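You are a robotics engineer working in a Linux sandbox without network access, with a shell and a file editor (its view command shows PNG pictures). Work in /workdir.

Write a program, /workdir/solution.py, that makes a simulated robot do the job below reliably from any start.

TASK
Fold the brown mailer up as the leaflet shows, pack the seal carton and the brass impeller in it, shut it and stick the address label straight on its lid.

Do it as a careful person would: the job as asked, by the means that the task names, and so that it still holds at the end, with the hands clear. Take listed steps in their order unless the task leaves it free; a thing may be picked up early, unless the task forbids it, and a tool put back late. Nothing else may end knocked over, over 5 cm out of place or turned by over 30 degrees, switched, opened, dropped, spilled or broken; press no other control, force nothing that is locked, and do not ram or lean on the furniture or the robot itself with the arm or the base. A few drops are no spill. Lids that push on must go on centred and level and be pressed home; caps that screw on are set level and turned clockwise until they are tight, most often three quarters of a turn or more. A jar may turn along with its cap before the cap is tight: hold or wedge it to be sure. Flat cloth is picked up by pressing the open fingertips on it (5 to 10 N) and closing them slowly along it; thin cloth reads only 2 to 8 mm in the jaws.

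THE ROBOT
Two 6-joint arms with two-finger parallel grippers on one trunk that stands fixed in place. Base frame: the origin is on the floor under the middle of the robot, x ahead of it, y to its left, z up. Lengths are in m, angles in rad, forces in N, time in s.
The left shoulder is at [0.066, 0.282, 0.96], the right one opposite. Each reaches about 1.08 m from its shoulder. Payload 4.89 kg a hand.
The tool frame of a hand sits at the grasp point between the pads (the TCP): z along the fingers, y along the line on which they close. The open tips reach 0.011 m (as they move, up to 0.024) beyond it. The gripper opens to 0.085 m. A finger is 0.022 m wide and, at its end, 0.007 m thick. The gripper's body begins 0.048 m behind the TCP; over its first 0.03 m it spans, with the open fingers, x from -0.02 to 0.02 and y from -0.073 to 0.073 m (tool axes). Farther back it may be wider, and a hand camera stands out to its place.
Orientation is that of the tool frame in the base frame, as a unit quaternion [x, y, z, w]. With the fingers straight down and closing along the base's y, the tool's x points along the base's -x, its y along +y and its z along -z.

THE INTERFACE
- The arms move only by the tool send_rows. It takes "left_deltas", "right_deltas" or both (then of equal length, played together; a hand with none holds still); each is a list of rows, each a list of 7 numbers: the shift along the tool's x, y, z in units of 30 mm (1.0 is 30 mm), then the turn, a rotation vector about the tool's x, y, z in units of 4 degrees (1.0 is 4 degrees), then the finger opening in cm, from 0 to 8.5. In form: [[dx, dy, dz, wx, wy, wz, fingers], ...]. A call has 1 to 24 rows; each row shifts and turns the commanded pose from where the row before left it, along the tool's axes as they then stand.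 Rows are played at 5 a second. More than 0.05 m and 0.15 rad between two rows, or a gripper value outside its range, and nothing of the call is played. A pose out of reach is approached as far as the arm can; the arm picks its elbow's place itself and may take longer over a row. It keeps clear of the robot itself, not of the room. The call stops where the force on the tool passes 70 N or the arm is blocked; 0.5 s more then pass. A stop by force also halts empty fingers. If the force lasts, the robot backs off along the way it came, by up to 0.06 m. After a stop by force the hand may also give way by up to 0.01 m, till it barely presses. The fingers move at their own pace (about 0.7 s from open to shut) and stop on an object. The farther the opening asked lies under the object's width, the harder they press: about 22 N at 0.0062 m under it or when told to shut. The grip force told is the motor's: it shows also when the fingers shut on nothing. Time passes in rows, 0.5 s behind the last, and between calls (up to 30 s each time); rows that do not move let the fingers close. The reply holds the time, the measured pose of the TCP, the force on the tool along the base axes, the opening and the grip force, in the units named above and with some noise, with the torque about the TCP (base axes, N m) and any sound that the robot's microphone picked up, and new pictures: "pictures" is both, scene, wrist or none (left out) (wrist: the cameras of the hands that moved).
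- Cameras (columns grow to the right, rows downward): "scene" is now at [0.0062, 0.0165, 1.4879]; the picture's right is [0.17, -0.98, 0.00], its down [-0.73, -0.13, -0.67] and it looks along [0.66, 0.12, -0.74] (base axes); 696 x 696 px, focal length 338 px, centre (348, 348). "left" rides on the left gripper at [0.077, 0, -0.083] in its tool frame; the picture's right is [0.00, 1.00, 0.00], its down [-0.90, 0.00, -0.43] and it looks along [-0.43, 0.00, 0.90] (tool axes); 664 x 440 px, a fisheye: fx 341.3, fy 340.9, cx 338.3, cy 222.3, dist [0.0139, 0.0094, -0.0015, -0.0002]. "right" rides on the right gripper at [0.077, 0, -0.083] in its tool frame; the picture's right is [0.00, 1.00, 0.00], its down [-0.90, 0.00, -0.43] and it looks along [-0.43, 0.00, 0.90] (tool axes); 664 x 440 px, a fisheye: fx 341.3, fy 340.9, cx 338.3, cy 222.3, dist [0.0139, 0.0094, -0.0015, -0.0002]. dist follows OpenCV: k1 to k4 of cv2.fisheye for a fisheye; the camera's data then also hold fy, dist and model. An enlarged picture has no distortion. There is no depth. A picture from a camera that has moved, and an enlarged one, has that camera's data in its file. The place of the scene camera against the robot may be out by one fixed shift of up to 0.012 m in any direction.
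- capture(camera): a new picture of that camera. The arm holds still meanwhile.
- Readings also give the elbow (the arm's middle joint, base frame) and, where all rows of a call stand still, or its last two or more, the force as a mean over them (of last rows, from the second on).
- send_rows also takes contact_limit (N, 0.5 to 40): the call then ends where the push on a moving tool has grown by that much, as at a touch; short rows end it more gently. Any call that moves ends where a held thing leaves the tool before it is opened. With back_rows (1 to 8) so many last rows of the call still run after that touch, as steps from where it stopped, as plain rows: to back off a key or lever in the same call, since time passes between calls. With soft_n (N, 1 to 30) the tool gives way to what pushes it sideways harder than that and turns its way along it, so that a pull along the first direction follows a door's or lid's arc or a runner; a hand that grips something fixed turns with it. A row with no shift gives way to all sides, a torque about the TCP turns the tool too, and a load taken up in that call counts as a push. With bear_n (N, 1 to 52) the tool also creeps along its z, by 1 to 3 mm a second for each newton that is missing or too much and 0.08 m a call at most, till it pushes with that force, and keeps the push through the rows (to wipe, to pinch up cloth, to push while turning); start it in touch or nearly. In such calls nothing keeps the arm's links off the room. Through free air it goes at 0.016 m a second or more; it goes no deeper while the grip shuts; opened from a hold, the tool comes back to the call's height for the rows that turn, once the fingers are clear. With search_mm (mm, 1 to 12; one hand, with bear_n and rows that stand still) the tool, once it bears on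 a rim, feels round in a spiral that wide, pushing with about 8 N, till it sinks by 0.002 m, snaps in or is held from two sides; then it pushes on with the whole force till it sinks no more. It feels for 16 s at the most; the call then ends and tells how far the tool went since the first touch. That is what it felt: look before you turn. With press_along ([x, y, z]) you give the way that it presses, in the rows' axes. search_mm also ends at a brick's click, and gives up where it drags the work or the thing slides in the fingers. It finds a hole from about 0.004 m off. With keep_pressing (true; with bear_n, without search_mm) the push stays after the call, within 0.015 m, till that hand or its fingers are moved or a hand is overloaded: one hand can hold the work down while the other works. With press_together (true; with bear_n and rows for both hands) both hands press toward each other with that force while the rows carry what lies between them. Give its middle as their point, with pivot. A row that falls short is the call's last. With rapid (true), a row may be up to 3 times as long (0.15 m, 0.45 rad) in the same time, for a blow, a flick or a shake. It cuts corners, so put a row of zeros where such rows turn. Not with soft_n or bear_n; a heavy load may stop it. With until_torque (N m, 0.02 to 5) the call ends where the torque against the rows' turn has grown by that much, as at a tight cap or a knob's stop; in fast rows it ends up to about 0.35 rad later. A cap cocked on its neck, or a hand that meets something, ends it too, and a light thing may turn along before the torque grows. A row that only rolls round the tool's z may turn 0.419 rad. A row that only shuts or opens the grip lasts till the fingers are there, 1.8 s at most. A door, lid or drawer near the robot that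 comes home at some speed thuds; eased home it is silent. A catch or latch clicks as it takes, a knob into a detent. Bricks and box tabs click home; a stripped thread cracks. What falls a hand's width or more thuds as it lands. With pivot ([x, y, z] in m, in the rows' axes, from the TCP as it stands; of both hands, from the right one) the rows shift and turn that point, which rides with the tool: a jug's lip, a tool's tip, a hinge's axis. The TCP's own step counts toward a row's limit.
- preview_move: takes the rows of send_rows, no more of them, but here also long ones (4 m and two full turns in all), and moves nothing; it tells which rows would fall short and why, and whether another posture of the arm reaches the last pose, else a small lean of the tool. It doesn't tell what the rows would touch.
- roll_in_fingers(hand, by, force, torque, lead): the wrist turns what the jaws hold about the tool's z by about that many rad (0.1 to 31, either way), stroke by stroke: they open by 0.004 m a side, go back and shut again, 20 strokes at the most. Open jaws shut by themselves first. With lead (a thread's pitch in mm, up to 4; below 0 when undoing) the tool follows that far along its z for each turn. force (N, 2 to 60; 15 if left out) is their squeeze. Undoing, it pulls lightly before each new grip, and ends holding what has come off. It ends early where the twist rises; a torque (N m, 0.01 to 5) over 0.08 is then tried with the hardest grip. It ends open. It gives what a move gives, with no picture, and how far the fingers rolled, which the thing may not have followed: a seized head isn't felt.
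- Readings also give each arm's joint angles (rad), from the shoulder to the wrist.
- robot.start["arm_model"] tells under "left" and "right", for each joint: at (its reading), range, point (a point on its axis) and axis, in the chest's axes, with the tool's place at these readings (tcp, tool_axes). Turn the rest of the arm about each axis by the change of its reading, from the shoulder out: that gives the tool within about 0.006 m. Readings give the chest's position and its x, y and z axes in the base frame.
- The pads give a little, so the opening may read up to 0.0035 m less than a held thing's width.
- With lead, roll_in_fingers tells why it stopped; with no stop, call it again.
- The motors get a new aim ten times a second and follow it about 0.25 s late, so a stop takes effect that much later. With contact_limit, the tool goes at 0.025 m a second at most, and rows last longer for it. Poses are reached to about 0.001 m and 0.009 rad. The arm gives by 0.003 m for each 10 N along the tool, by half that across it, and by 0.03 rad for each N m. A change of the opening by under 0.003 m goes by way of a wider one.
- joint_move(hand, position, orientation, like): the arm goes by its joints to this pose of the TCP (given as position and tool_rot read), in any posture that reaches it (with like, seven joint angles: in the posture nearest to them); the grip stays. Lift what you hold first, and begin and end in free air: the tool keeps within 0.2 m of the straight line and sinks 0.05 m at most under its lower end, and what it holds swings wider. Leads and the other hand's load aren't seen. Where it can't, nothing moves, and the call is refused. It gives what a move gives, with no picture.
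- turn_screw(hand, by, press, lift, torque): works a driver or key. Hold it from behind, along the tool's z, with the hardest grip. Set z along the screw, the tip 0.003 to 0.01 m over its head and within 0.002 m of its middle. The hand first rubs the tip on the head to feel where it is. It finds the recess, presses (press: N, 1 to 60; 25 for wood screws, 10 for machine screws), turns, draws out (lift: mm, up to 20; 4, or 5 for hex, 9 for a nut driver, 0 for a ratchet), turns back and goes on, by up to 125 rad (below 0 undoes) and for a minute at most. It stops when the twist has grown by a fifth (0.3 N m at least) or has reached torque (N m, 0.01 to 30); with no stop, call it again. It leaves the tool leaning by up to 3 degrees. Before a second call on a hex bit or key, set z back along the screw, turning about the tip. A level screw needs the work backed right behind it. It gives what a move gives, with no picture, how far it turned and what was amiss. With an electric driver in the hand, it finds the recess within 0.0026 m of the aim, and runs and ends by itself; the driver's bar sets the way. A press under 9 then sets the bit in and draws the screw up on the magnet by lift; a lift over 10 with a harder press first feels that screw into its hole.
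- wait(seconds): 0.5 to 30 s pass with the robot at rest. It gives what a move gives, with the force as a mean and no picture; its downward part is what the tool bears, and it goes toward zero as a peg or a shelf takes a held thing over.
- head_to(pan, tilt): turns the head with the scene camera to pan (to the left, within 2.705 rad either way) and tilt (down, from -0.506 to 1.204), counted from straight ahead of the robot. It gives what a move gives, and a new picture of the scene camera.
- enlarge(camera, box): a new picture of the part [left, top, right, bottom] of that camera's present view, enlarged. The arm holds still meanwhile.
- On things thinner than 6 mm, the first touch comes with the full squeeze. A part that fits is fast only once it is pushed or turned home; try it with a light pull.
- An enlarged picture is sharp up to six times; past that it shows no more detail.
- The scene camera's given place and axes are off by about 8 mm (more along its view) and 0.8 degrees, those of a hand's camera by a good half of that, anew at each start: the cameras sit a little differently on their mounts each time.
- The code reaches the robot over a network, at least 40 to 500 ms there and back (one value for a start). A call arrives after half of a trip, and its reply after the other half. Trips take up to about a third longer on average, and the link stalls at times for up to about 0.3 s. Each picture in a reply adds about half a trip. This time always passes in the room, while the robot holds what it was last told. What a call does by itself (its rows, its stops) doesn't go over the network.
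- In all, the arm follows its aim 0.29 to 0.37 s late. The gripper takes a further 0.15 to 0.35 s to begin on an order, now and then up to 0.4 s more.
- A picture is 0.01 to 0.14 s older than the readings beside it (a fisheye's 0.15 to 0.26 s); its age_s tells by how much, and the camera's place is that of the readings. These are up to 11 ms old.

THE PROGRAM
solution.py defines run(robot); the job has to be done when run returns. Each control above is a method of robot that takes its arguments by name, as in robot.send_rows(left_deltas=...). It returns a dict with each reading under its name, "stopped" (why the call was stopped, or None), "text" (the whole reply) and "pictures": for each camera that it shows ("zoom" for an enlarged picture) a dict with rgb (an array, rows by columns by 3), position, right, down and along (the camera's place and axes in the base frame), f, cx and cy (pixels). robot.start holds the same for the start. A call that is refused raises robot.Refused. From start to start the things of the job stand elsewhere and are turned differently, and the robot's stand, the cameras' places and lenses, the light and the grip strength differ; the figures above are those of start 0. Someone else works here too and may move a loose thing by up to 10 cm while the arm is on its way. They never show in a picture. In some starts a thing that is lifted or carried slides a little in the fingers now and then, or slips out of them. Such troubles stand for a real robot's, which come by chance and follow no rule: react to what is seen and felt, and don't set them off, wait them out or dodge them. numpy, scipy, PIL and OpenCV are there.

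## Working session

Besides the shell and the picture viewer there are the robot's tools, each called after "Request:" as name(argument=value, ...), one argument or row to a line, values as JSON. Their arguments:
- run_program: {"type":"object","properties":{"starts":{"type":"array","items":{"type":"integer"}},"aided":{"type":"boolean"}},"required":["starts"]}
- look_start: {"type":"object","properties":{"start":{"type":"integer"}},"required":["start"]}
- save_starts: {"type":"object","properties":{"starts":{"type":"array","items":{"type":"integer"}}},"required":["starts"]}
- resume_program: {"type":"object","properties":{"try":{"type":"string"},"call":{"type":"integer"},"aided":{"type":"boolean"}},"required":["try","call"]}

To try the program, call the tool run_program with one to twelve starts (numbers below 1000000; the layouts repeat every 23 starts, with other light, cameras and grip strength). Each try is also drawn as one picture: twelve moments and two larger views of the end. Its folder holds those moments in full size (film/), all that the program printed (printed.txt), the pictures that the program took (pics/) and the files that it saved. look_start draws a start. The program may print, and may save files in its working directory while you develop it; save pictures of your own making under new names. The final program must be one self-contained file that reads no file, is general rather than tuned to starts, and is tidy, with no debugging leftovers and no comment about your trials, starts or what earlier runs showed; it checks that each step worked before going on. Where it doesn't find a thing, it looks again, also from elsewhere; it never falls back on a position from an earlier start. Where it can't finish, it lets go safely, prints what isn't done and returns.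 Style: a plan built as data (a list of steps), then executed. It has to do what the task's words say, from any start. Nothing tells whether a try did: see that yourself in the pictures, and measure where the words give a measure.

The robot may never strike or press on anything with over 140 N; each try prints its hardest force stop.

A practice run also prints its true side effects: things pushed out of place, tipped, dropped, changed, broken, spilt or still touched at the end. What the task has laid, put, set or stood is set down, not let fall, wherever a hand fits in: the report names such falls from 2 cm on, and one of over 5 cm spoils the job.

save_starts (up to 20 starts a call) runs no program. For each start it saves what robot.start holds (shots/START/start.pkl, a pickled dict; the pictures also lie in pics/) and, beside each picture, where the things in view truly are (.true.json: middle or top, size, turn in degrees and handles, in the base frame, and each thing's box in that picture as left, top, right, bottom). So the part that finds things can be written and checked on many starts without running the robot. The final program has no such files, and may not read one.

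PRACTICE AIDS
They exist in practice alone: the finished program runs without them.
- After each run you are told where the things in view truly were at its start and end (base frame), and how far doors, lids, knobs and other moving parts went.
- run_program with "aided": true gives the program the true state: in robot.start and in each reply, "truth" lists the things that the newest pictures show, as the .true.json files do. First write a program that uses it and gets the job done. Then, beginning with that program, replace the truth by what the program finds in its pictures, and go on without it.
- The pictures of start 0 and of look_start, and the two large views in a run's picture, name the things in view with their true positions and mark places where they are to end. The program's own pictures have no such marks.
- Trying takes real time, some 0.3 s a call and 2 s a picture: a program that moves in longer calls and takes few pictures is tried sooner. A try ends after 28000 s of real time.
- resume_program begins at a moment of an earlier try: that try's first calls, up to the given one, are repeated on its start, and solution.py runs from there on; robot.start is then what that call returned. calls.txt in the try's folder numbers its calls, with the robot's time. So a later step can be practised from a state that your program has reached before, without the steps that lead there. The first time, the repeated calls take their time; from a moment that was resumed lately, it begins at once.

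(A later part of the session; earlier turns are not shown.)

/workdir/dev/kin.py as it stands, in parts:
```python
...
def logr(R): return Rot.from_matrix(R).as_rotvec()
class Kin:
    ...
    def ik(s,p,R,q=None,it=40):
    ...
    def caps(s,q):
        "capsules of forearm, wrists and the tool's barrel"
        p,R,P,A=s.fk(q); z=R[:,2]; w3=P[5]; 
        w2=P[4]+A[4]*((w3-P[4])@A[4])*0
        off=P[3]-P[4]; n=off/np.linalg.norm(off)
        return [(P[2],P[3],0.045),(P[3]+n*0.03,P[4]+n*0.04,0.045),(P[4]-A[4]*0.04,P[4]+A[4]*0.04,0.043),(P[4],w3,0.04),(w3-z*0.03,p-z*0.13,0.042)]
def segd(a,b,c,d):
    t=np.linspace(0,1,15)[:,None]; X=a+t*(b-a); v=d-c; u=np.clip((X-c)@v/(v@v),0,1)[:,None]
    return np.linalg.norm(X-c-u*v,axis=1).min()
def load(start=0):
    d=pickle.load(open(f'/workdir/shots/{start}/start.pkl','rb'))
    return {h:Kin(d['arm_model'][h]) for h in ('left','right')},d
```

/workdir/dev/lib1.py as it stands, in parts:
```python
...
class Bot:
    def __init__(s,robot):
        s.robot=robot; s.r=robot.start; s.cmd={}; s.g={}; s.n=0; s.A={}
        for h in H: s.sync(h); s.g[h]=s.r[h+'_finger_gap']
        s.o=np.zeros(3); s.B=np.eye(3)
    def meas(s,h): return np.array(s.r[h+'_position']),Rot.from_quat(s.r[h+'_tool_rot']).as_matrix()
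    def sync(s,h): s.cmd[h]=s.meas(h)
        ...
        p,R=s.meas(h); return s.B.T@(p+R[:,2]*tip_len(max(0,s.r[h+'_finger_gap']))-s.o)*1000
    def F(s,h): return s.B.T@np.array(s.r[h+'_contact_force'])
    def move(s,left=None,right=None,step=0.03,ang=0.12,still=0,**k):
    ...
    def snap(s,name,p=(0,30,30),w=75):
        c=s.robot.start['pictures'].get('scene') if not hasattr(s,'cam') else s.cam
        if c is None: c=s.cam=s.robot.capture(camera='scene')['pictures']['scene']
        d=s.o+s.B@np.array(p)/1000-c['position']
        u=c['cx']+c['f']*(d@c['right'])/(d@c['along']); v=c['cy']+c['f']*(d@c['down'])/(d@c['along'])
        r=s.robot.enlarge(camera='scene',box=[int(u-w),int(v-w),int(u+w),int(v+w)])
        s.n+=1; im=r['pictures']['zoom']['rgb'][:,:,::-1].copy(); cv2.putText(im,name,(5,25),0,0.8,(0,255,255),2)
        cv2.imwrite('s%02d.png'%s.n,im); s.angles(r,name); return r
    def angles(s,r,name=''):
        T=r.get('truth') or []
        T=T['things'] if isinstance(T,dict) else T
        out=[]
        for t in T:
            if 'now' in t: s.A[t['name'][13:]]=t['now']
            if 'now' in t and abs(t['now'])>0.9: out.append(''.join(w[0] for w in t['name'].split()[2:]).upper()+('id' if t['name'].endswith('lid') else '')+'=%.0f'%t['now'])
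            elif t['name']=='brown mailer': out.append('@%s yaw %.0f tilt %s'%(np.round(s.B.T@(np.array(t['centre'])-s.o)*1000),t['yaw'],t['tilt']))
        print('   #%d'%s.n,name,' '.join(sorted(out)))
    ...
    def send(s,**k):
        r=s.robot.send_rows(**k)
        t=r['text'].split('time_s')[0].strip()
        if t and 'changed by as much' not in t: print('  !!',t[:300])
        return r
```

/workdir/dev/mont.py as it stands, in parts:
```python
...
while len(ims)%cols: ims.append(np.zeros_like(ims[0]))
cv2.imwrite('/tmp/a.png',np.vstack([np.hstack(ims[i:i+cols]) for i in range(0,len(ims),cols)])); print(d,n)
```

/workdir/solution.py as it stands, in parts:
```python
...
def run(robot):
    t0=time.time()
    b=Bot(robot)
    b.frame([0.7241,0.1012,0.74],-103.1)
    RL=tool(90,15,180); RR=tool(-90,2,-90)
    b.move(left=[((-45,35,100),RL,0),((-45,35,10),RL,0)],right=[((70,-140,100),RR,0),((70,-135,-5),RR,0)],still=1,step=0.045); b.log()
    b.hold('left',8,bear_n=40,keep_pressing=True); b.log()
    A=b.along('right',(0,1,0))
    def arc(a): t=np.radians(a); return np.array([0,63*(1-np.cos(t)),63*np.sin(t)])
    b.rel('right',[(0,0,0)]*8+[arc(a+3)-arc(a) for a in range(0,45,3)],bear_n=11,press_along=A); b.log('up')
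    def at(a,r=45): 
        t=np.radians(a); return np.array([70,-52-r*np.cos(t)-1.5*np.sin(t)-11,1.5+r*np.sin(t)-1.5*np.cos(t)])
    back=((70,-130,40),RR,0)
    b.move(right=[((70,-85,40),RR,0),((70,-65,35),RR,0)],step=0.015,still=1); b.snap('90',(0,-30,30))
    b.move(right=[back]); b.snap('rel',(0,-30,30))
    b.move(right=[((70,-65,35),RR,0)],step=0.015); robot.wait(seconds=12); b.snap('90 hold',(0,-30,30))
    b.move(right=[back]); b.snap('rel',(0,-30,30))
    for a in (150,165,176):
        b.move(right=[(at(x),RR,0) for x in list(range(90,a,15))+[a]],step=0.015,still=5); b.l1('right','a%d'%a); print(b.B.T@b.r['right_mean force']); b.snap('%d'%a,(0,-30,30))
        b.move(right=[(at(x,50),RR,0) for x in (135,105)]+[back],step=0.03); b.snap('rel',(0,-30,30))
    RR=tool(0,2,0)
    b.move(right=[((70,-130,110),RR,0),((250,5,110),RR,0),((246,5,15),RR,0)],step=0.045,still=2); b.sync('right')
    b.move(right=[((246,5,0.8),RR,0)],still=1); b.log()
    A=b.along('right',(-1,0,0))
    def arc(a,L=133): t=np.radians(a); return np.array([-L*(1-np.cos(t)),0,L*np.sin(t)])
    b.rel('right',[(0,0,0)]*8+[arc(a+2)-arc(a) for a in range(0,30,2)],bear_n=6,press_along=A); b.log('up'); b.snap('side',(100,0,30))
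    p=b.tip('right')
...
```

```bash
cd /workdir; cat > dev/rep.py <<'E'
"""My own rough model of the cell, for designing motions offline."""
import numpy as np, mujoco, cv2, sys
from scipy.spatial import ConvexHull
from kin import *
T=1.5
def mir(P): return [(-x,y) for x,y in P]
def box(x0,x1,y0,y1): return [(x0,y0),(x1,y0),(x1,y1),(x0,y1)]
EAR=[(89.9,59.3),(139,59.3),(141.7,62),(141.7,101),(119,115),(89.9,117)]
WING=[(81.8,121.5),(99,128),(118,143),(134.3,168),(134.3,204),(81.8,222)]
TUCK=[(-77,229),(77,229),(77,268),(72,279),(61,284),(-61,284),(-72,279),(-77,268)]
PAN={'floor':(None,box(-93.2,93.2,-56.5,56.5),None,None,0),
 'front wall':('floor',box(-89.9,89.9,-119.4,-56.5),(0,-56.5),(-1,0),180),
 'back wall':('floor',box(-89.9,89.9,56.5,119.4),(0,56.5),(1,0),180),
 'lid':('back wall',box(-81.8,81.8,119.4,229),(0,119.4),(1,0),164),
 'tuck flap':('lid',TUCK,(0,229),(1,0),154)}
for n,s in (('right',1),('left',-1)):
    f=(lambda P:P) if s>0 else mir
    PAN[n+' front ear']=('front wall',f([(x,-y) for x,y in EAR]),(s*89.9,-88),(0,-s),58)
    PAN[n+' back ear']=('back wall',f(EAR),(s*89.9,88),(0,-s),58)
    PAN[n+' lid wing']=('lid',f(WING),(s*81.8,172),(0,-s),100)
    PAN[n+' outer wall']=('floor',f(box(93.2,156.3,-57.8,57.8)),(s*93.2,0),(0,-s),113)
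    PAN[n+' wall top']=(n+' outer wall',f(box(156.3,163.2,-54.5,54.5)),(s*156.3,0),(0,-s),109)
    PAN[n+' inner wall']=(n+' wall top',f([(163.2,-54),(223.3,-51),(223.3,51),(163.2,54)]),(s*163.2,0),(0,-s),108)
def build(o,yaw,edge,mu_pad,mu_tab,mu_card,items,limit):
    assets=[]
    def mesh(name,V):
        assets.append(f'<mesh name="{name}" vertex="'+' '.join('%.5f'%v for v in np.ravel(V))+'"/>')
    def panel(n):
        par,P,piv,ax,L=PAN[n]; k=n.replace(' ','_')
        mesh(k,[(x/1e3,y/1e3,z/1e3) for x,y in P for z in (-T,T)])
        j='<freejoint name="floor"/>' if par is None else f'<joint name="{k}" pos="{piv[0]/1e3} {piv[1]/1e3} 0" axis="{ax[0]} {ax[1]} 0" range="-100 {limit}" stiffness="1" damping="{L*5e-5}" armature="{L*4e-7}" frictionloss="{L*4e-5}" solreflimit="0.004 1"/>'
        pos=f'pos="{o[0]} {o[1]} {0.7415}" euler="0 0 {yaw}"' if par is None else ''
        return f'<body name="{k}" {pos}>{j}<geom name="{k}" type="mesh" mesh="{k}" density="170" contype="2" conaffinity="7" friction="{mu_card}" rgba=".75 .6 .42 1"/>'+''.join(panel(c) for c in PAN if PAN[c][0]==n)+'</body>'
    blank=panel('floor')
    def prism(name,P,w): mesh(name,[(x/1e3,y/1e3,z/1e3) for y,z in P for x in (-w,w)]); return f'type="mesh" mesh="{name}"'
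    hands=acts=eqs=''
    for h in ('left','right'):
        G='contype="4" conaffinity="3" priority="2" mass="0.01"'
        D=G+' friction="0.5" rgba=".3 .3 .33 1"'
        fing=''
        for s in (1,-1):
            k=f'{h}{s}'; m=lambda P:[(s*y,z) for y,z in P]
            fing+=f'''<body pos="0 {s*0.0132} -0.078" gravcomp="1"><joint name="a{k}" axis="{s} 0 0" range="-2 47" armature="0.002" damping="0.15"/>
            <geom name="link{k}" {prism('l'+k,m([(-6,0),(0,-6),(6,-3),(42,41),(37,50),(31,46)]),19.5)} {D}/>
            <body pos="0 {s*0.037} 0.044" gravcomp="1"><joint name="b{k}" axis="{-s} 0 0" armature="0.002"/>
            <geom name="pad{k}" type="box" size="0.011 0.0035 0.01875" pos="0 {s*-0.0042} 0.0257" {G} friction="{mu_pad}" rgba=".6 .6 .65 1"/>
            <geom name="back{k}" {prism('f'+k,m([(-1,5),(5,5),(5,35),(2,38),(-1,38)]),7.5)} {D}/>
            <geom name="knuckle{k}" {prism('k'+k,m([(-6,-4),(-6,6),(5,6),(21,-1),(24,-7),(19,-13)]),13.5)} {D}/></body></body>
            <body pos="0 {s*0.0306} -0.084" gravcomp="1"><joint name="c{k}" axis="{s} 0 0" armature="0.002"/>
            <body pos="0 {s*0.0315} -0.0037" gravcomp="1"><joint name="d{k}" axis="{-s} 0 0" armature="0.002"/>
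            <geom name="coupler{k}" {prism('c'+k,m([(-6,0),(0,-6),(6,0),(12,47),(6,53),(0,47)]),17.5)} {D}/></body><inertial pos="0 0 0" mass="0.01" diaginertia="1e-5 1e-5 1e-5"/></body>'''
            E='solref="0.003 1" solimp="0.99 0.999 0.001"'
            eqs+=f'<joint joint1="b{k}" joint2="a{k}" {E}/><joint joint1="c{k}" joint2="a{k}" {E}/><joint joint1="d{k}" joint2="a{k}" polycoef="0 0.01 0 0 0" {E}/>'
        eqs+=f'<joint joint1="a{h}1" joint2="a{h}-1" {E}/>'
        hands+=f'''<body name="m{h}" mocap="true"><site name="m{h}"/></body><body name="{h}" gravcomp="1"><freejoint name="{h}"/><site name="{h}"/>
        <inertial pos="0 0 0" mass="3" diaginertia="0.03 0.03 0.03"/>
        <geom name="barrel{h}" type="cylinder" size="0.038 0.09" pos="0 0 -0.193" {D}/>
        <geom name="palm{h}" {prism('p'+h,[(-15,-48),(15,-48),(42,-85),(37,-104),(-37,-104),(-42,-85)],12)} {D}/>
        <geom name="sbox{h}" type="box" size="0.0125 0.022 0.019" pos="-0.0425 0 -0.103" {D}/>
        <geom name="cam{h}" type="box" size="0.013 0.013 0.013" pos="0.083 0 -0.101" euler="0 -25 0" {D}/>
        <geom name="stalk{h}" type="box" size="0.022 0.005 0.005" pos="0.054 0 -0.114" euler="0 -25 0" {D}/>{fing}</body>'''
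        acts+=f'<position name="g{h}" joint="a{h}1" kp="22" forcerange="-2.4 2.4"/>'
    its=''
    for n,(x,y,a) in items.items():
        g={'seal carton':'type="box" size="0.036 0.024 0.0095" mass="0.04" rgba=".9 .5 .1 1"','brass impeller':'type="cylinder" size="0.026 0.009" mass="0.12" rgba=".8 .7 .1 1"'}[n]
        its+=f'<body name="{n}" pos="{x} {y} 0.7496" euler="0 0 {a}"><freejoint/><geom name="{n}" {g} contype="2" conaffinity="7" friction="0.5"/></body>'
    return f'''<mujoco><option timestep="0.001" integrator="implicitfast" cone="elliptic" impratio="10" noslip_iterations="0"><flag multiccd="enable"/></option>
    <default><geom solref="0.003 1" solimp="0.97 0.995 0.0005"/></default><asset>{''.join(assets)}</asset>
    <worldbody><geom name="table" type="box" size="0.3 0.6 0.015" pos="{edge+0.3} 0.05 0.725" contype="1" conaffinity="6" priority="1" friction="{mu_tab}" rgba=".3 .5 .42 1"/>
    {blank}{its}{hands}</worldbody><equality>{eqs}</equality><actuator>{acts}</actuator></mujoco>'''
def gap2a(g): return np.arcsin(0.037/0.0575)-np.arcsin((0.037-(0.085-g)/2)/0.0575)
def a2gap(a): return 0.085-2*(0.037-0.0575*np.sin(np.arcsin(0.037/0.0575)-a))
HS=('left','right')
class Refused(Exception): pass
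class Robot:
    Refused=Refused
    def __init__(s,o=(0.7241,0.1012),yaw=-103.1,edge=0.6,seed=0,mu_pad=0.8,mu_tab=0.5,mu_card=0.45,items={},limit=179,back=(0.4,6.5),slop=0.0005,start=0):
        s.m=m=mujoco.MjModel.from_xml_string(build(o,yaw,edge,mu_pad,mu_tab,mu_card,items,limit)); s.d=d=mujoco.MjData(m)
        s.rng=np.random.default_rng(seed); s.K,st=load(start); s.items=items; s.back=back; s.slop=slop
        s.names=[n for n in PAN if n!='floor']; J=[m.joint(n.replace(' ','_')) for n in s.names]
        s.qa=np.array([j.qposadr[0] for j in J]); s.ji=np.array([j.id for j in J]); s.L=np.array([PAN[n][4] for n in s.names])/180
        s.mx=np.zeros(len(J)); s.rest=np.zeros(len(J)); s.latched={}
        s.cmd={};s.aim={};s.g={};s.gq={};s.keep={};s.F={};s.M={};s.hist={};s.play={};s.Ff={}
        for h in HS:
            p,R=s.K[h].tcp.copy(),s.K[h].R0.copy(); s.cmd[h]=[p,R]; s.aim[h]=[p.copy(),R.copy()]; s.g[h]=0.085; s.gq[h]=0.085; s.play[h]=p.copy()
            a=m.joint(h).qposadr[0]; d.qpos[a:a+3]=p; d.qpos[a+3:a+7]=np.roll(Rot.from_matrix(R).as_quat(),1); s.F[h]=np.zeros(3); s.M[h]=np.zeros(3); s.Ff[h]=np.zeros(3)
            s.hist[h]=[(p.copy(),R.copy())]*10
        s.hb={h:m.body(h).id for h in HS}; s.hv={h:m.joint(h).dofadr[0] for h in HS}
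        for h in HS: m.dof_damping[s.hv[h]:s.hv[h]+3]=300; m.dof_damping[s.hv[h]+3:s.hv[h]+6]=1.8
        mujoco.mj_forward(m,d); s.tick(0.1); s.calls=0; s.peak=0; s.warned=set(); s.frames=[]; s.film=None; s.touch=set()
        s.start=s.reply(None); s.start['arm_model']=st['arm_model']; s.start['pictures']={}
    def creases(s):
        m,d=s.m,s.d; q=np.degrees(d.qpos[s.qa]); s.mx=np.maximum(s.mx,np.abs(q))
        sb=np.maximum(12,np.where(s.mx<45,12+(s.mx-12)*(s.back[0]*45+s.back[1]-12)/33,s.back[0]*s.mx+s.back[1]))
        My=np.interp(s.mx,[0,45,100],[0.25,0.25,0.18])*s.L
        s.rest=np.clip(s.rest,q-sb,q+sb); m.jnt_stiffness[s.ji]=My/np.radians(sb); m.qpos_spring[s.qa]=np.radians(s.rest)
        fl=m.body('floor').id; Rf=d.xmat[fl].reshape(3,3); d.qfrc_applied[:]=0
        for n,sg in (('right',1),('left',-1)):
            b=m.body(n+'_inner_wall').id; p=d.xpos[b]+d.xmat[b].reshape(3,3)@[sg*0.2245,0,0]; l=Rf.T@(p-d.xpos[fl])
            if n not in s.latched and abs(sg*l[0]-0.0863)<0.0012 and l[2]<0.0045: s.latched[n]=d.time; s.sound='a click'
            if n in s.latched:
                f=Rf@np.clip(np.array([sg*0.0863-l[0],0,min(0,0.002-l[2])])*1500,-12,12)
                mujoco.mj_applyFT(m,d,f,np.zeros(3),p,b,d.qfrc_applied); mujoco.mj_applyFT(m,d,-f,np.zeros(3),p,fl,d.qfrc_applied)
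    def pose(s,h): return s.d.xpos[s.hb[h]].copy(),s.d.xmat[s.hb[h]].reshape(3,3).copy()
    def tick(s,dur=0.02):
        m,d=s.m,s.d
        for _ in range(int(round(dur/0.02))):
            for h in HS:
                s.hist[h]=s.hist[h][1:]+[(s.cmd[h][0].copy(),s.cmd[h][1].copy())]; p,R=s.hist[h][2]
                s.play[h]=np.clip(s.play[h],p-s.slop,p+s.slop)
                s.aim[h][0]=s.aim[h][0]+0.18*(s.play[h]-s.aim[h][0]); s.aim[h][1]=s.aim[h][1]@rv(0.18*logr(s.aim[h][1].T@R))
                tg=s.g[h] if s.g[h]>0 else -0.007
                s.gq[h]+=np.clip(tg-s.gq[h],-0.0024,0.0024); d.ctrl[m.actuator('g'+h).id]=gap2a(s.gq[h])
            ew={h:logr(s.aim[h][1]@s.pose(h)[1].T) for h in HS}
            for _ in range(4):
                s.creases()
                for h in HS:
                    p,R=s.pose(h); f=R@((R.T@(s.aim[h][0]-p))*[5000,5000,3300]); D=s.aim[h][1]@R.T; t=33*0.5*np.array([D[2,1]-D[1,2],D[0,2]-D[2,0],D[1,0]-D[0,1]])
                    d.xfrc_applied[s.hb[h]]=np.r_[f,t]; v=d.qvel[s.hv[h]:s.hv[h]+3]
                    s.F[h]=-(f-300*v); s.M[h]=-t
                mujoco.mj_step(m,d,5)
            for h in HS: s.Ff[h]+=0.35*(s.F[h]-s.Ff[h])
            if getattr(s,'touch',None) is not None:
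                for g1,g2 in d.contact.geom:
                    a,b=m.geom(g1).name,m.geom(g2).name
                    if m.geom_contype[g1]==4: s.touch.add(a+'>'+b)
                    elif m.geom_contype[g2]==4: s.touch.add(b+'>'+a)
    def angles(s): return dict(zip(s.names,np.degrees(s.d.qpos[s.qa])))
    def truth(s):
        d,m=s.d,s.m; out=[]
        for n,b in [('brown mailer','floor')]+[(n,n) for n in s.items]:
            i=m.body(b).id; R=d.xmat[i].reshape(3,3)
            out.append(dict(name=n,centre=list(d.xpos[i]),yaw=np.degrees(np.arctan2(R[1,0],R[0,0])),tilt=round(np.degrees(np.arccos(min(1,R[2,2]))))))
        return out+[dict(name='brown mailer '+n,now=a) for n,a in s.angles().items()]
    def reply(s,stop,text=''):
        r={'stopped':stop,'time_s':s.d.time,'truth':s.truth(),'pictures':{},'text':text+'time_s'}
        if getattr(s,'sound',None): r['sound']=s.sound; r['text']+='\nsound: '+s.sound; s.sound=None
        for h in HS:
            p,R=s.pose(h); r[h+'_position']=list(p); r[h+'_tool_rot']=list(Rot.from_matrix(R).as_quat())
            r[h+'_contact_force']=list(s.Ff[h]+s.rng.normal(0,0.55,3)); r[h+'_mean force']=list(s.Ff[h]+s.rng.normal(0,0.15,3)); r[h+'_moment']=list(s.M[h])
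            r[h+'_finger_gap']=max(0,a2gap(s.d.joint(f'a{h}1').qpos[0])); r[h+'_joint angles']=list(np.insert(s.K[h].q,2,0))
        return r
    def check(s):
        for h in HS:
            k=s.K[h]; k.q,e=k.ik(*s.cmd[h])
            if e>0.001 and (s.calls,h) not in s.warned: s.warned.add((s.calls,h)); print('  REACH',h,s.cmd[h][0].round(3),k.q.round(2),'%.3f'%e)
        C={h:s.K[h].caps(s.K[h].q) for h in HS}
        c=min(segd(a,b,c,d)-r-q for a,b,r in C['left'] for c,d,q in C['right'])
        if c<0.02 and (s.calls,'c') not in s.warned: s.warned.add((s.calls,'c')); print('  ARMS CLOSE %.3f'%c)
        for h in HS:
            lo=min(min(a[2],b[2])-r for a,b,r in C[h][:4] if max(a[0],b[0])>0.55) if C[h][3][0][0]>0.55 else 1
            if lo<0.77 and (s.calls,'t') not in s.warned: s.warned.add((s.calls,'t')); print('  ARM LOW',h,'%.3f'%lo)
    def send_rows(s,left_deltas=None,right_deltas=None,contact_limit=None,bear_n=None,press_along=None,keep_pressing=False,pictures=None,press_together=False):
        rows={h:np.array(r,float) for h,r in zip(HS,(left_deltas,right_deltas)) if r is not None}; s.calls+=1
        for r in rows.values():
            assert 1<=len(r)<=24 and np.linalg.norm(r[:,:3],axis=1).max()*0.03<=0.0501 and r[:,6].min()>=0 and r[:,6].max()<=8.5
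            assert all(np.linalg.norm(x[3:6])*np.radians(4)<=(0.419 if not np.any(x[:5]) else 0.1501) for x in r)
        for h in rows: s.keep.pop(h,None)
        s.tick(0.12); F0={h:s.Ff[h].copy() for h in HS}; stop=None
        for i in range(len(next(iter(rows.values())))):
            n=10
            if contact_limit: n=max(10,int(max(np.linalg.norm(r[i,:3])*0.03 for r in rows.values())/0.025/0.02))
            if all(not np.any(r[i,:6]) for r in rows.values()): n=max(n,int(max(abs(r[i,6]/100-s.g[h]) for h,r in rows.items())/0.0024+10*any(abs(r[i,6]/100-s.g[h])>1e-4 for h,r in rows.items())))
            dp={h:s.cmd[h][1]@r[i,:3]*0.03/n for h,r in rows.items()}
            for j in range(n):
                for h,r in rows.items():
                    s.g[h]=r[i,6]/100; s.cmd[h][0]=s.cmd[h][0]+dp[h]; s.cmd[h][1]=s.cmd[h][1]@rv(np.radians(4)*r[i,3:6]/n)
                    if bear_n:
                        u=s.cmd[h][1]@(np.array(press_along) if press_along else [0,0,1.]); miss=bear_n+s.Ff[h]@u
                        s.cmd[h][0]=s.cmd[h][0]+u*np.clip(miss*0.0009,-0.016,0.016)*0.02
                s.tick()
                for h in HS:
                    s.peak=max(s.peak,np.linalg.norm(s.Ff[h]))
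                    if np.linalg.norm(s.Ff[h])>70: stop=f'stopped ({h} hand): the force on the tool passed its limit'
                    if contact_limit and h in rows and np.any(dp[h]) and -(s.Ff[h]-F0[h])@dp[h]/np.linalg.norm(dp[h])>contact_limit: stop=f'stopped ({h} hand): the force on the tool changed by as much as was asked'
                if stop: break
            s.check()
            if stop: break
        if stop:
            for h in HS:
                if h not in s.keep or 'limit' in stop: s.cmd[h][0]=s.pose(h)[0]+0; s.hist[h]=[(s.cmd[h][0].copy(),s.cmd[h][1].copy())]*10; s.aim[h][0]=s.cmd[h][0].copy()
        s.tick(0.5); r=None
        if bear_n:
            for h in rows:
                if keep_pressing: s.keep[h]=1
                else:
                    u=s.cmd[h][1]@(np.array(press_along) if press_along else [0,0,1.]); r=s.reply(stop); s.cmd[h][0]=s.cmd[h][0]-u*((s.cmd[h][0]-s.pose(h)[0])@u)*0.7
        r=r or s.reply(stop); s.tick(0.12); return r
    def wait(s,seconds): s.tick(min(seconds,2)); return s.reply(None)
    def polys(s):
        m,d=s.m,s.d
        if not hasattr(s,'faces'):
            s.faces=[]
            for g in range(m.ngeom):
                z=m.geom_size[g]; t=m.geom_type[g]
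                if t==7: i=m.geom_dataid[g]; V=m.mesh_vert[m.mesh_vertadr[i]:m.mesh_vertadr[i]+m.mesh_vertnum[i]].astype(float)
                elif t==6: V=np.array([(a,b,c) for a in (-1,1) for b in (-1,1) for c in (-1,1)])*z
                else: V=np.array([(z[0]*np.cos(a),z[0]*np.sin(a),c*z[1]) for a in np.arange(14)*np.pi/7 for c in (-1,1)])
                for e in np.unique(ConvexHull(V).equations.round(4),axis=0):
                    P=V[np.abs(V@e[:3]+e[3])<1.5e-4]
                    if len(P)>2: s.faces.append((g,P,e[:3]))
        for g,P,n in s.faces:
            R=d.geom_xmat[g].reshape(3,3); yield P@R.T+d.geom_xpos[g],R@n,m.geom_rgba[g]
    def draw(s,c,az=180,el=35,S=440,width=0.44):
        a,e=np.radians([az,el]); v=np.array([np.cos(a)*np.cos(e),np.sin(a)*np.cos(e),np.sin(e)]); r=np.array([-np.sin(a),np.cos(a),0]); u=np.cross(v,r); k=S/width
        im=np.full((S,S,3),235,np.uint8); Z=np.full((S,S),-9.); yy,xx=np.mgrid[:S,:S]
        for P,n,col in s.polys():
            if n@v<0.01: continue
            Q=P-c; uv=cv2.convexHull(np.c_[S/2+k*Q@r,S/2-k*Q@u].round().astype(np.int32))
            x,y,w,h=cv2.boundingRect(uv); x0,y0,x1,y1=max(x,0),max(y,0),min(x+w,S),min(y+h,S)
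            if x0>=x1 or y0>=y1: continue
            M=np.zeros((y1-y0,x1-x0),np.uint8); cv2.fillConvexPoly(M,uv-[x0,y0],1); cv2.polylines(M,[uv-[x0,y0]],True,2)
            z=np.clip((Q[0]@n-(xx[y0:y1,x0:x1]-S/2)/k*(r@n)+(yy[y0:y1,x0:x1]-S/2)/k*(u@n))/(n@v),(Q@v).min(),(Q@v).max())
            ok=(M>0)&(z>Z[y0:y1,x0:x1]); Z[y0:y1,x0:x1][ok]=z[ok]; cc=255*col[2::-1]*(0.7+0.3*n@[-0.5,0.3,0.8])
            im[y0:y1,x0:x1][ok&(M==1)]=cc; im[y0:y1,x0:x1][ok&(M==2)]=cc*0.5
        return im
    def shot(s,name,c,**k):
        im=s.draw(np.array(c),**k); cv2.putText(im,name,(4,18),0,0.6,(0,0,200),2); s.frames.append(im)
    def save(s,f='/tmp/a.png',cols=4,pick=None):
        ims=[s.frames[i] for i in pick] if pick else list(s.frames); cols=min(cols,len(ims))
        while len(ims)%cols: ims.append(np.zeros_like(ims[0]))
        cv2.imwrite(f,np.vstack([np.hstack(ims[i:i+cols]) for i in range(0,len(ims),cols)]))
E
cat > dev/lib2.py <<'E'
import numpy as np, cv2, pickle, time
from scipy.spatial.transform import Rotation as Rot
np.set_printoptions(precision=1,suppress=True,linewidth=200)
H=('left','right')
def rv(v): return Rot.from_rotvec(v).as_matrix()
def Rz(d): return rv([0,0,np.radians(d)])
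def sind(a): return np.sin(np.radians(a))
def cosd(a): return np.cos(np.radians(a))
def V(*a): return np.array(a,float)
def tip_len(g): return 10.4+np.sqrt(57.5**2-(37-(85-g)/2)**2)-44
def tool(cam_az,lean=0,lean_az=0):
    return rv(np.radians(lean)*V(-sind(lean_az),cosd(lean_az),0))@Rz(cam_az)@np.diag([1.,-1,-1])
class Bot:
    "all lengths mm"
    def __init__(s,robot):
        s.robot=robot; s.r=robot.start; s.cmd={}; s.g={}; s.n=0; s.A={}; s.local=hasattr(type(robot),'shot'); s.cam=robot.start['pictures'].get('scene')
        for h in H: s.sync(h); s.g[h]=min(85,round(s.r[h+'_finger_gap']*1000))
        s.o=np.zeros(3); s.B=np.eye(3)
    def meas(s,h): return 1000*np.array(s.r[h+'_position']),Rot.from_quat(s.r[h+'_tool_rot']).as_matrix()
    def sync(s,h): s.cmd[h]=s.meas(h)
    def frame(s,o,yaw): s.o=V(o[0],o[1],740); s.B=Rz(yaw); s.yaw=yaw
    def W(s,p,R,g):
        R=s.B@R; return s.o+s.B@np.array(p,float)-R[:,2]*tip_len(g),R,g
    def tip(s,h):
        p,R=s.meas(h); return s.B.T@(p+R[:,2]*tip_len(np.clip(1000*s.r[h+'_finger_gap'],0,85))-s.o)
    def aim(s,h):
        p,R=s.cmd[h]; return s.B.T@(p+R[:,2]*tip_len(s.g[h])-s.o),s.B.T@R,s.g[h]
    def F(s,h): return s.B.T@np.array(s.r[h+'_contact_force'])
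    def Fm(s,h): return s.B.T@np.array(s.r.get(h+'_mean force',s.r[h+'_contact_force']))
    def send(s,**k):
        s.r=r=s.robot.send_rows(**k)
        t=[l for l in r['text'].split('time_s')[0].strip().split('\n') if l and 'changed by as much' not in l]
        t+=[l for l in r['text'].split('time_s')[-1].split('\n')[1:] if l and not l.startswith(('left_','right_','chest','head pan','left joints','right joints'))]
        if t: print('  !!',' | '.join(t)[:300])
        return r
    def move(s,left=None,right=None,step=40,ang=0.14,still=0,push=None,**k):
        paths={h:[s.W(*w) for w in v] for h,v in (('left',left),('right',right)) if v}
        rows={h:[] for h in paths}; cur={h:(*s.cmd[h],s.g[h]) for h in paths}
        for i in range(max(map(len,paths.values()))):
            tg={h:paths[h][min(i,len(paths[h])-1)] for h in paths}
            n=int(np.ceil(max([1]+[max(np.linalg.norm(tg[h][0]-cur[h][0])/step,Rot.from_matrix(cur[h][1].T@tg[h][1]).magnitude()/ang) for h in paths])-1e-6))
            for h in paths:
                p0,R0,g0=cur[h]; p1,R1,g1=tg[h]; w=Rot.from_matrix(R0.T@R1).as_rotvec()/n; R=R0
                for j in range(n):
                    rows[h].append([round(float(x),6) for x in [*(R.T@(p1-p0)/n/30),*(np.degrees(w)/4),g1/10]]); R=R@rv(w)
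                cur[h]=tg[h]
        for h in paths: rows[h]+=[[0,0,0,0,0,0,rows[h][-1][6]]]*still
        if push is not None: k['press_along']=[float(x) for x in s.cmd[h][1].T@s.B@(V(*push)/np.linalg.norm(push))]
        for i in range(0,len(rows[h]),24):
            if s.send(**{h+'_deltas':rows[h][i:i+24] for h in rows},**k)['stopped']: break
        for h in paths:
            s.cmd[h]=cur[h][:2]; s.g[h]=cur[h][2]
            if s.r['stopped']: s.sync(h)
            elif 'bear_n' in k: s.cmd[h]=(s.meas(h)[0],cur[h][1])
            elif np.linalg.norm(s.meas(h)[0]-cur[h][0])>6: print('  SHORT',h,s.tip(h),s.aim(h)[0])
        return s.r
    def go(s,h,path,**k): return s.move(**{h:path},**k)
    def hold(s,h,n=3,**k): return s.go(h,[s.aim(h)]*n,**k)
    def settle(s,h,w,tol=0.7):
        "correct what is left of the error at pose w"
        for i in range(3):
            e=s.tip(h)-w[0]
            if np.abs(e).max()<tol: break
            s.cmd[h]=(s.meas(h)[0],s.cmd[h][1]); s.go(h,[w],still=1)
    def press(s,h,N,push=None,first=6):
        u=s.aim(h)[1][:,2] if push is None else V(*push)
        for i in range(5):
            s.hold(h,first if i==0 else 4,bear_n=N,keep_pressing=True,push=push)
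            if -s.F(h)@u>0.8*N: return True
        print('no force',s.tip(h),s.F(h))
    def log(s,t='',hs=H):
        print(t,'t=%.0f'%s.r['time_s'],*[h[0].upper()+str(s.tip(h))+' F'+str(s.F(h))+(' g%.1f'%(s.r[h+'_finger_gap']*1000) if s.g[h] else '') for h in hs],(s.r['stopped'] or '')[:30])
    def snap(s,name,p=(0,30,30),w=75,**k):
        s.n+=1; c=(s.o+s.B@np.array(p))/1000
        if s.local:
            s.robot.shot('%d %s'%(s.n,name),c,**k); r=s.robot.reply(None)
        else:
            if s.cam is None: s.cam=s.robot.capture(camera='scene')['pictures']['scene']
            m=s.cam; d=c-m['position']
            u=m['cx']+m['f']*(d@m['right'])/(d@m['along']); v=m['cy']+m['f']*(d@m['down'])/(d@m['along'])
            r=s.robot.enlarge(camera='scene',box=[int(u-w),int(v-w),int(u+w),int(v+w)])
            im=r['pictures']['zoom']['rgb'][:,:,::-1].copy(); cv2.putText(im,'%d %s'%(s.n,name),(5,25),0,0.8,(0,255,255),2); cv2.imwrite('s%02d.png'%s.n,im)
        out=[]
        for t in r.get('truth') or []:
            if 'now' in t:
                n=t['name'][13:]; s.A[n]=t['now']
                if abs(t['now'])>1.5: out.append((''.join(w[0] for w in n.split()).upper() if n!='lid' else 'Lid')+'=%.0f'%t['now'])
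            elif t['name']=='brown mailer': s.true=(1000*np.array(t['centre']),t['yaw']); out.append('@%s %.0f/%s'%((s.B.T@(s.true[0]-s.o)).round(),t['yaw'],t['tilt']))
        print('   #%d'%s.n,name,' '.join(sorted(out)),*([' '.join(sorted(s.robot.touch))] if s.local and getattr(s,'verbose',0) else []))
        if s.local: s.robot.touch=set()
E
cat > dev/e1.py <<'E'
def lift(b,h,edge,u,R,L,top,N,da=3,gap=0):
    "edge: point on the panel's free edge; u: toward the hinge"
    u=V(*u); w=(V(*edge,0)-u*14+V(0,0,0.2),R,gap)
    b.go(h,[(w[0]+V(0,0,12),R,gap)],still=1); b.sync(h); b.go(h,[w],still=1); b.settle(h,w); b.log('ready',[h])
    b.press(h,N,u); b.log('edge',[h])
    p=b.aim(h)[0]
    b.go(h,[(p+u*L*(1-cosd(a))+V(0,0,L*sind(a)),R,gap) for a in np.arange(da,top+.1,da)],bear_n=N,push=u,keep_pressing=True); b.log('lifted',[h])
def run(robot):
    t0=time.time(); b=Bot(robot); b.frame((724.1,101.2),-103.1)
    RL=tool(-90,15,180); RR=tool(-90,2,-90)
    b.move(left=[((-45,35,100),RL,0),((-45,35,10),RL,0)],right=[((70,-140,100),RR,0),((70,-135,20),RR,0)])
    b.press('left',40); b.log()
    lift(b,'right',(70,-119.4),(0,1,0),RR,63,42,11)
    def at(a,r=45): return V(70,-54-r*cosd(a)-1.5*sind(a)-11,1.5+r*sind(a)-1.5*cosd(a))
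    back=((70,-130,38),RR,0); c=(0,-30,30)
    b.go('right',[((70,-85,42),RR,0),((70,-67,35),RR,0)],step=15,still=1); b.snap('90',c)
    if b.A['front wall']<30: return
    b.go('right',[back]); b.snap('rel',c)
    b.go('right',[((70,-67,35),RR,0)],step=15); robot.wait(seconds=12); b.snap('90 hold',c)
    b.go('right',[back]); b.snap('rel',c)
    for a in (150,165,176):
        b.go('right',[(at(x),RR,0) for x in list(range(90,a,15))+[a]],step=15,still=5); b.log('a%d'%a,['right']); print(b.Fm('right')); b.snap('%d'%a,c)
        b.go('right',[(at(x,50),RR,0) for x in (135,105)]+[back],step=30); b.snap('rel',c)
    RR=tool(0,2,0); c=(100,0,30)
    b.go('right',[((70,-130,110),RR,0),((245,3,110),RR,0)])
    lift(b,'right',(225,3),(-1,0,0),RR,130,40,6,da=2); b.snap('side',c)
    p=b.tip('right'); b.go('right',[(p+V(35,0,0),RR,0)]);  b.snap('rel',c)
    b.go('right',[((260,0,20),RR,0),((180,0,25),RR,0),((140,0,50),RR,0),((106,0,50),RR,0)],step=15); b.snap('90',c)
    b.go('right',[((200,0,50),RR,0)]); b.snap('rel',c)
    b.move(right=[((400,-100,200),RR,0)],left=[((-45,35,100),RL,0),((0,20,100),tool(-90),85),((0,20,10),tool(-90),85)])
    b.press('left',10); b.log('drag',['left'])
    z=b.tip('left')[2]
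    b.go('left',[((0,20,z),tool(-70),85)],bear_n=10,step=15,ang=0.08,keep_pressing=True); b.log('drag',['left']); print(b.r['left_moment']); b.snap('turn')
    b.go('left',[((-40,20,z),tool(-70),85)],bear_n=10,step=8,keep_pressing=True); b.log('drag',['left']); b.snap('drag')
    print(time.time()-t0)
E
cat > dev/loc.py <<'E'
import sys; sys.path.insert(0,'/workdir/dev')
import rep
src=open('/workdir/dev/lib2.py').read()+open('/workdir/dev/'+sys.argv[1]).read()
ns={}; exec(compile(src,'x','exec'),ns)
r=rep.Robot(**eval('dict(%s)'%(sys.argv[2] if len(sys.argv)>2 else '')))
try: ns['run'](r)
finally:
    print('peak %.0f N, %d calls, %.0f s'%(r.peak,r.calls,r.d.time))
    if r.frames: r.save(pick=eval(sys.argv[3]) if len(sys.argv)>3 else None)
E
time python3 dev/loc.py e1.py "" "[0,4,8,9,10,11,12,14]"
```

```text
 t=5 L[-43.5  34.9   4.1] F[-8.3 -1.7 39.3] R[  69.6 -135.6   20.5] F[ 0.2 -0.5 -0.1] 
ready t=7 R[  70.  -133.4    0.2] F[-0.  -0.7  0.2] 
edge t=9 R[  70.9 -128.7    0.3] F[  3.5 -11.2   0.6] 
lifted t=13 R[  70.  -105.    41.2] F[-1.1 -0.1  0.2] 
   #1 90 @[1. 2. 2.] -102/0 FW=9
peak 41 N, 7 calls, 15 sTraceback (most recent call last):
  File "/workdir/dev/loc.py", line 9, in <module>
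    if r.frames: r.save(pick=eval(sys.argv[3]) if len(sys.argv)>3 else None)
                 ~~~~~~^^^^^^^^^^^^^^^^^^^^^^^^^^^^^^^^^^^^^^^^^^^^^^^^^^^^^
  File "/workdir/dev/rep.py", line 220, in save
    ims=[s.frames[i] for i in pick] if pick else list(s.frames); cols=min(cols,len(ims))
         ~~~~~~~~^^^
IndexError: list index out of range

real	0m13.879s
user	0m12.912s
sys	0m0.312s
```

```bash
cd /workdir; python3 - <<'E'
import sys,time; sys.path.insert(0,'dev')
import rep,mujoco,cProfile,pstats
r=rep.Robot(); m,d=r.m,r.d
print(mujoco.__version__,m.nv,d.ncon,d.nefc)
for cone,solver,jac in ((1,2,2),(1,2,0),(0,2,0),(0,2,1)):
    m.opt.cone=cone; m.opt.solver=solver; m.opt.jacobian=jac
    t=time.time(); mujoco.mj_step(m,d,200); print(cone,solver,jac,(time.time()-t)*5,'s/s',d.solver_niter[0],d.ncon)
r=rep.Robot()
cProfile.run('r.tick(2)','/tmp/p'); pstats.Stats('/tmp/p').sort_stats('tottime').print_stats(5)
E
```

```text
3.10.0 50 60 210
1 2 2 0.37386059761047363 s/s 1 60
1 2 0 0.3611743450164795 s/s 1 60
0 2 0 0.23874282836914062 s/s 2 40
0 2 1 0.1852560043334961 s/s 1 36
Mon Dec 21 18:47:09 2026    /tmp/p

         65702 function calls in 0.617 seconds

   Ordered by: internal time
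   List reduced from 71 to 5 due to restriction <5>

   ncalls  tottime  percall  cumtime  percall filename:lineno(function)
      400    0.464    0.001    0.464    0.001 {built-in method mujoco._functions.mj_step}
      400    0.027    0.000    0.088    0.000 /workdir/dev/kin.py:8(logr)
     1600    0.007    0.000    0.007    0.000 {method 'reduce' of 'numpy.ufunc' objects}
```

```bash
cd /workdir; python3 - <<'E'
s=open('dev/rep.py').read()
s=s.replace('timestep="0.001"','timestep="0.002" jacobian="sparse" tolerance="1e-7" iterations="30"').replace('solref="0.003 1"','solref="0.004 1"').replace('impratio="10"','impratio="50"')
s=s.replace('mujoco.mj_step(m,d,5)','mujoco.mj_step(m,d,5)').replace('for _ in range(4):\n                s.creases()','for _ in range(2):\n                s.creases()')
s=s.replace("""            ew={h:logr(s.aim[h][1]@s.pose(h)[1].T) for h in HS}\n""","")
s=s.replace("s.aim[h][1]=s.aim[h][1]@rv(0.18*logr(s.aim[h][1].T@R))","D=s.aim[h][1].T@R; s.aim[h][1]=s.aim[h][1]@rv(0.09*np.array([D[2,1]-D[1,2],D[0,2]-D[2,0],D[1,0]-D[0,1]]))")
s=s.replace("""                for g1,g2 in d.contact.geom:
""","""                for g1,g2 in d.contact.geom[(m.geom_contype[d.contact.geom]==4).any(1)]:
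""")
s=s.replace("""<geom name="table" type="box" size="0.3 0.6 0.015" pos="{edge+0.3} 0.05 0.725" contype="1" conaffinity="6" priority="1" friction="{mu_tab}" rgba=".3 .5 .42 1"/>""",
"""<geom name="top" type="box" size="0.3 0.6 0.015" pos="{edge+0.3} 0.05 0.725" contype="0" conaffinity="0" rgba=".3 .5 .42 1"/><geom name="table" type="plane" size="2 2 1" pos="0 0 0.74" contype="1" conaffinity="6" priority="1" friction="{mu_tab}"/>""")
s=s.replace("                if t==7: i=","                if t==0: continue\n                if t==7: i=")
s=s.replace("ims=[s.frames[i] for i in pick]","ims=[s.frames[i] for i in pick if i<len(s.frames)]")
open('dev/rep.py','w').write(s)
E
time python3 dev/loc.py e1.py "" "[0,4,8,9,10,11,12,14]"
```

```text
 t=5 L[-43.8  34.8   4. ] F[-9.6 -2.1 38.7] R[  69.6 -135.6   20.5] F[ 0.2 -0.5 -0.1] 
ready t=7 R[  70.  -133.4    0.2] F[-0.1 -0.7  0.3] 
edge t=9 R[  71.1 -129.1    0.3] F[  4.2 -12.6   0.8] 
lifted t=13 R[  70.9 -113.3   42.2] F[ 3.3 -9.8  3.2] 
   #1 90 @[1. 2. 1.] -102/0 FW=34
   #2 rel @[1. 2. 1.] -102/0 FW=34
   #3 90 hold @[1. 2. 1.] -102/0 FW=34
   #4 rel @[1. 2. 1.] -102/0 FW=34
a150 t=24 R[ 69.3 -28.   26.3] F[-0.3 -0.3 -0.4] 
[ 0.3 -0.   0.1]
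   #5 150 @[1. 2. 1.] -102/0 FW=34
   #6 rel @[1. 2. 1.] -102/0 FW=34
a165 t=29 R[ 69.3 -23.1  15.6] F[-1.3 -0.5 -0.2] 
[ 0.  -0.2 -0. ]
   #7 165 @[1. 2. 1.] -102/0 FW=34
   #8 rel @[1. 2. 1.] -102/0 FW=34
a176 t=35 R[ 69.3 -21.4   7.1] F[-0.2 -0.6 -0.2] 
[0.2 0.1 0.1]
   #9 176 @[1. 2. 1.] -102/0 FW=34
   #10 rel @[1. 2. 1.] -102/0 FW=34
ready t=44 R[239.    3.    0.2] F[0.3 0.1 0.2] 
no force [228.    2.9   0.2] [ 4.2 -1.1  1.2]
edge t=52 R[228.    2.9   0.2] F[ 4.2 -1.1  1.2] 
lifted t=57 R[179.    3.   82.4] F[0.2 0.  0.5] 
   #11 side @[-10.   4.   1.] -102/0 FW=34
   #12 rel @[-10.   4.   1.] -102/0 FW=34
   #13 90 @[-10.   4.   1.] -102/0 FW=34
   #14 rel @[-10.   4.   1.] -102/0 FW=34
drag t=69 L[ 0.  21.5  3. ] F[-0.1 -0.2 11.7] g85.1 
drag t=70 L[ 0.4 20.1  2.4] F[-0.2  0.3  8.7] g86.3 
[np.float64(0.0010037035501033052), np.float64(-0.0012507880528524935), np.float64(-0.3780517416079987)]
   #15 turn @[-10.   4.   1.] -102/0 FW=34
drag t=72 L[-38.   19.1   2.6] F[ 5.4 -0.1 10.1] g85.9 
   #16 drag @[-42.   3.   1.] -102/0 FW=34
22.95053219795227
peak 71 N, 32 calls, 73 s
real	0m24.385s
user	0m24.348s
sys	0m0.175s
```

```bash
cd /workdir; python3 - <<'E'
s=open('dev/e1.py').read()
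s=s.replace("""    b.go('right',[((70,-85,42),RR,0),((70,-67,35),RR,0)],step=15,still=1); b.snap('90',c)
""","""    p=b.tip('right'); b.go('right',[(p+V(0,-12,0),RR,0),((70,-137,25),RR,0),((70,-137,4),RR,0)]); b.snap('rel',c)
    if b.A['front wall']<10: return
    b.go('right',[((70,-54-63*cosd(a)-12,63*sind(a)-14),RR,0) for a in (17,24,32,42,55)]+[((70,-67,35),RR,0)],step=10,still=1); b.snap('90',c)
""").replace("RR,63,42,11)","RR,63,45,11)")
s=s.replace("""b.go('right',[((260,0,20),RR,0),((180,0,25),RR,0),((140,0,50),RR,0),((106,0,50),RR,0)],step=15); b.snap('90',c)
""","""b.go('right',[((245,0,20),RR,0),((232,0,20),RR,0),((210,0,55),RR,0),((175,0,75),RR,0),((106,0,75),RR,0)],step=15); b.snap('90',c)
""").replace("((200,0,50),RR,0)]); b.snap('rel',c)","((220,0,75),RR,0)]); b.snap('rel',c)")
s=s.replace("b.press('left',10)","b.press('left',12)").replace("bear_n=10","bear_n=12")
open('dev/e1.py','w').write(s)
E
time python3 dev/loc.py e1.py "" "[0,1,9,10,11,12,13,15]"; cat dev/lib2.py dev/e1.py > solution.py
```

```text
 t=5 L[-43.8  34.8   4. ] F[-9.6 -2.1 38.7] R[  69.6 -135.6   20.5] F[ 0.2 -0.5 -0.1] 
ready t=7 R[  70.  -133.4    0.2] F[-0.1 -0.7  0.3] 
edge t=9 R[  71.1 -129.1    0.3] F[  4.2 -12.6   0.8] 
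lifted t=13 R[  70.9 -110.9   44.7] F[ 3.1 -9.7  3.8] 
   #1 rel @[1. 1. 1.] -103/0 FW=20
   #2 90 @[1. 1. 1.] -103/0 FW=92
   #3 rel @[1. 1. 1.] -103/0 FW=49
   #4 90 hold @[1. 1. 1.] -103/0 FW=91
   #5 rel @[1. 1. 1.] -103/0 FW=49
a150 t=27 R[ 69.6 -28.5  30.6] F[  2.2 -17.9  17.3] 
[  2.3 -17.3  17.5]
   #6 150 @[1. 2. 1.] -102/0 FW=142 LFE=-14 RFE=-14
   #7 rel @[2. 3. 1.] -101/0 FW=79 LFE=-2 RFE=-2
a165 t=33 R[ 68.5 -21.2  18.9] F[-4.1 -4.8 14.1] 
[-3.  -6.3 14.6]
   #8 165 @[2. 3. 1.] -101/0 FW=158 LFE=-90 RFE=-82
   #9 rel @[2. 3. 1.] -101/0 FW=89 LFE=-48 RFE=-43
  SHORT right [ 68.9 -19.5  18.3] [ 70.  -20.2   6.1]
a176 t=38 R[ 68.9 -19.5  18.3] F[-3.8 -4.3 40.5] 
[-3.3 -3.7 40.3]
   #10 176 @[2. 3. 1.] -101/0 FW=160 LFE=-89 RFE=-85
   #11 rel @[2. 3. 1.] -101/0 FW=90 LFE=-48 RFE=-45
ready t=49 R[239.    3.1   0.2] F[-1.1 -0.3  0.2] 
edge t=50 R[236.2   2.3   0.2] F[9.  0.9 0.6] 
lifted t=55 R[203.    1.7  83. ] F[ 4.4 -2.1  2.6] 
   #12 side @[2. 3. 1.] -101/0 FW=89 LFE=-48 RFE=-45 RIW=11 ROW=28 RWT=15
   #13 rel @[2. 3. 1.] -101/0 FW=89 LFE=-48 RFE=-45 ROW=10 RWT=2
   #14 90 @[2. 3. 1.] -101/0 FW=89 LFE=-48 RFE=-45 RIW=88 ROW=52 RWT=18
   #15 rel @[2. 3. 1.] -101/0 FW=89 LFE=-48 RFE=-45 RIW=47 ROW=24 RWT=6
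  SHORT left [ 3.  20.5  2.9] [-0. 20. 10.]
drag t=67 L[ 3.  20.5  2.8] F[-0.6 -0.2 11.2] g85.4 
drag t=68 L[ 1.3 20.2  2.3] F[ 1.3  0.3 13. ] g86.7 
[np.float64(-1.2726180923236241e-05), np.float64(-0.003199575625837798), np.float64(-0.4822564334459233)]
   #16 turn @[2. 3. 1.] -101/0 FW=89 LFE=-48 RFE=-45 RIW=47 ROW=24 RWT=6
drag t=70 L[-38.7  19.1   2.4] F[ 6.1 -0.2 13.2] g86.4 
   #17 drag @[-32.   2.   1.] -101/0 FW=89 LFE=-48 RFE=-45 RIW=47 ROW=24 RWT=6
21.219549417495728
peak 42 N, 30 calls, 71 s
real	0m22.594s
user	0m22.340s
sys	0m0.179s
```

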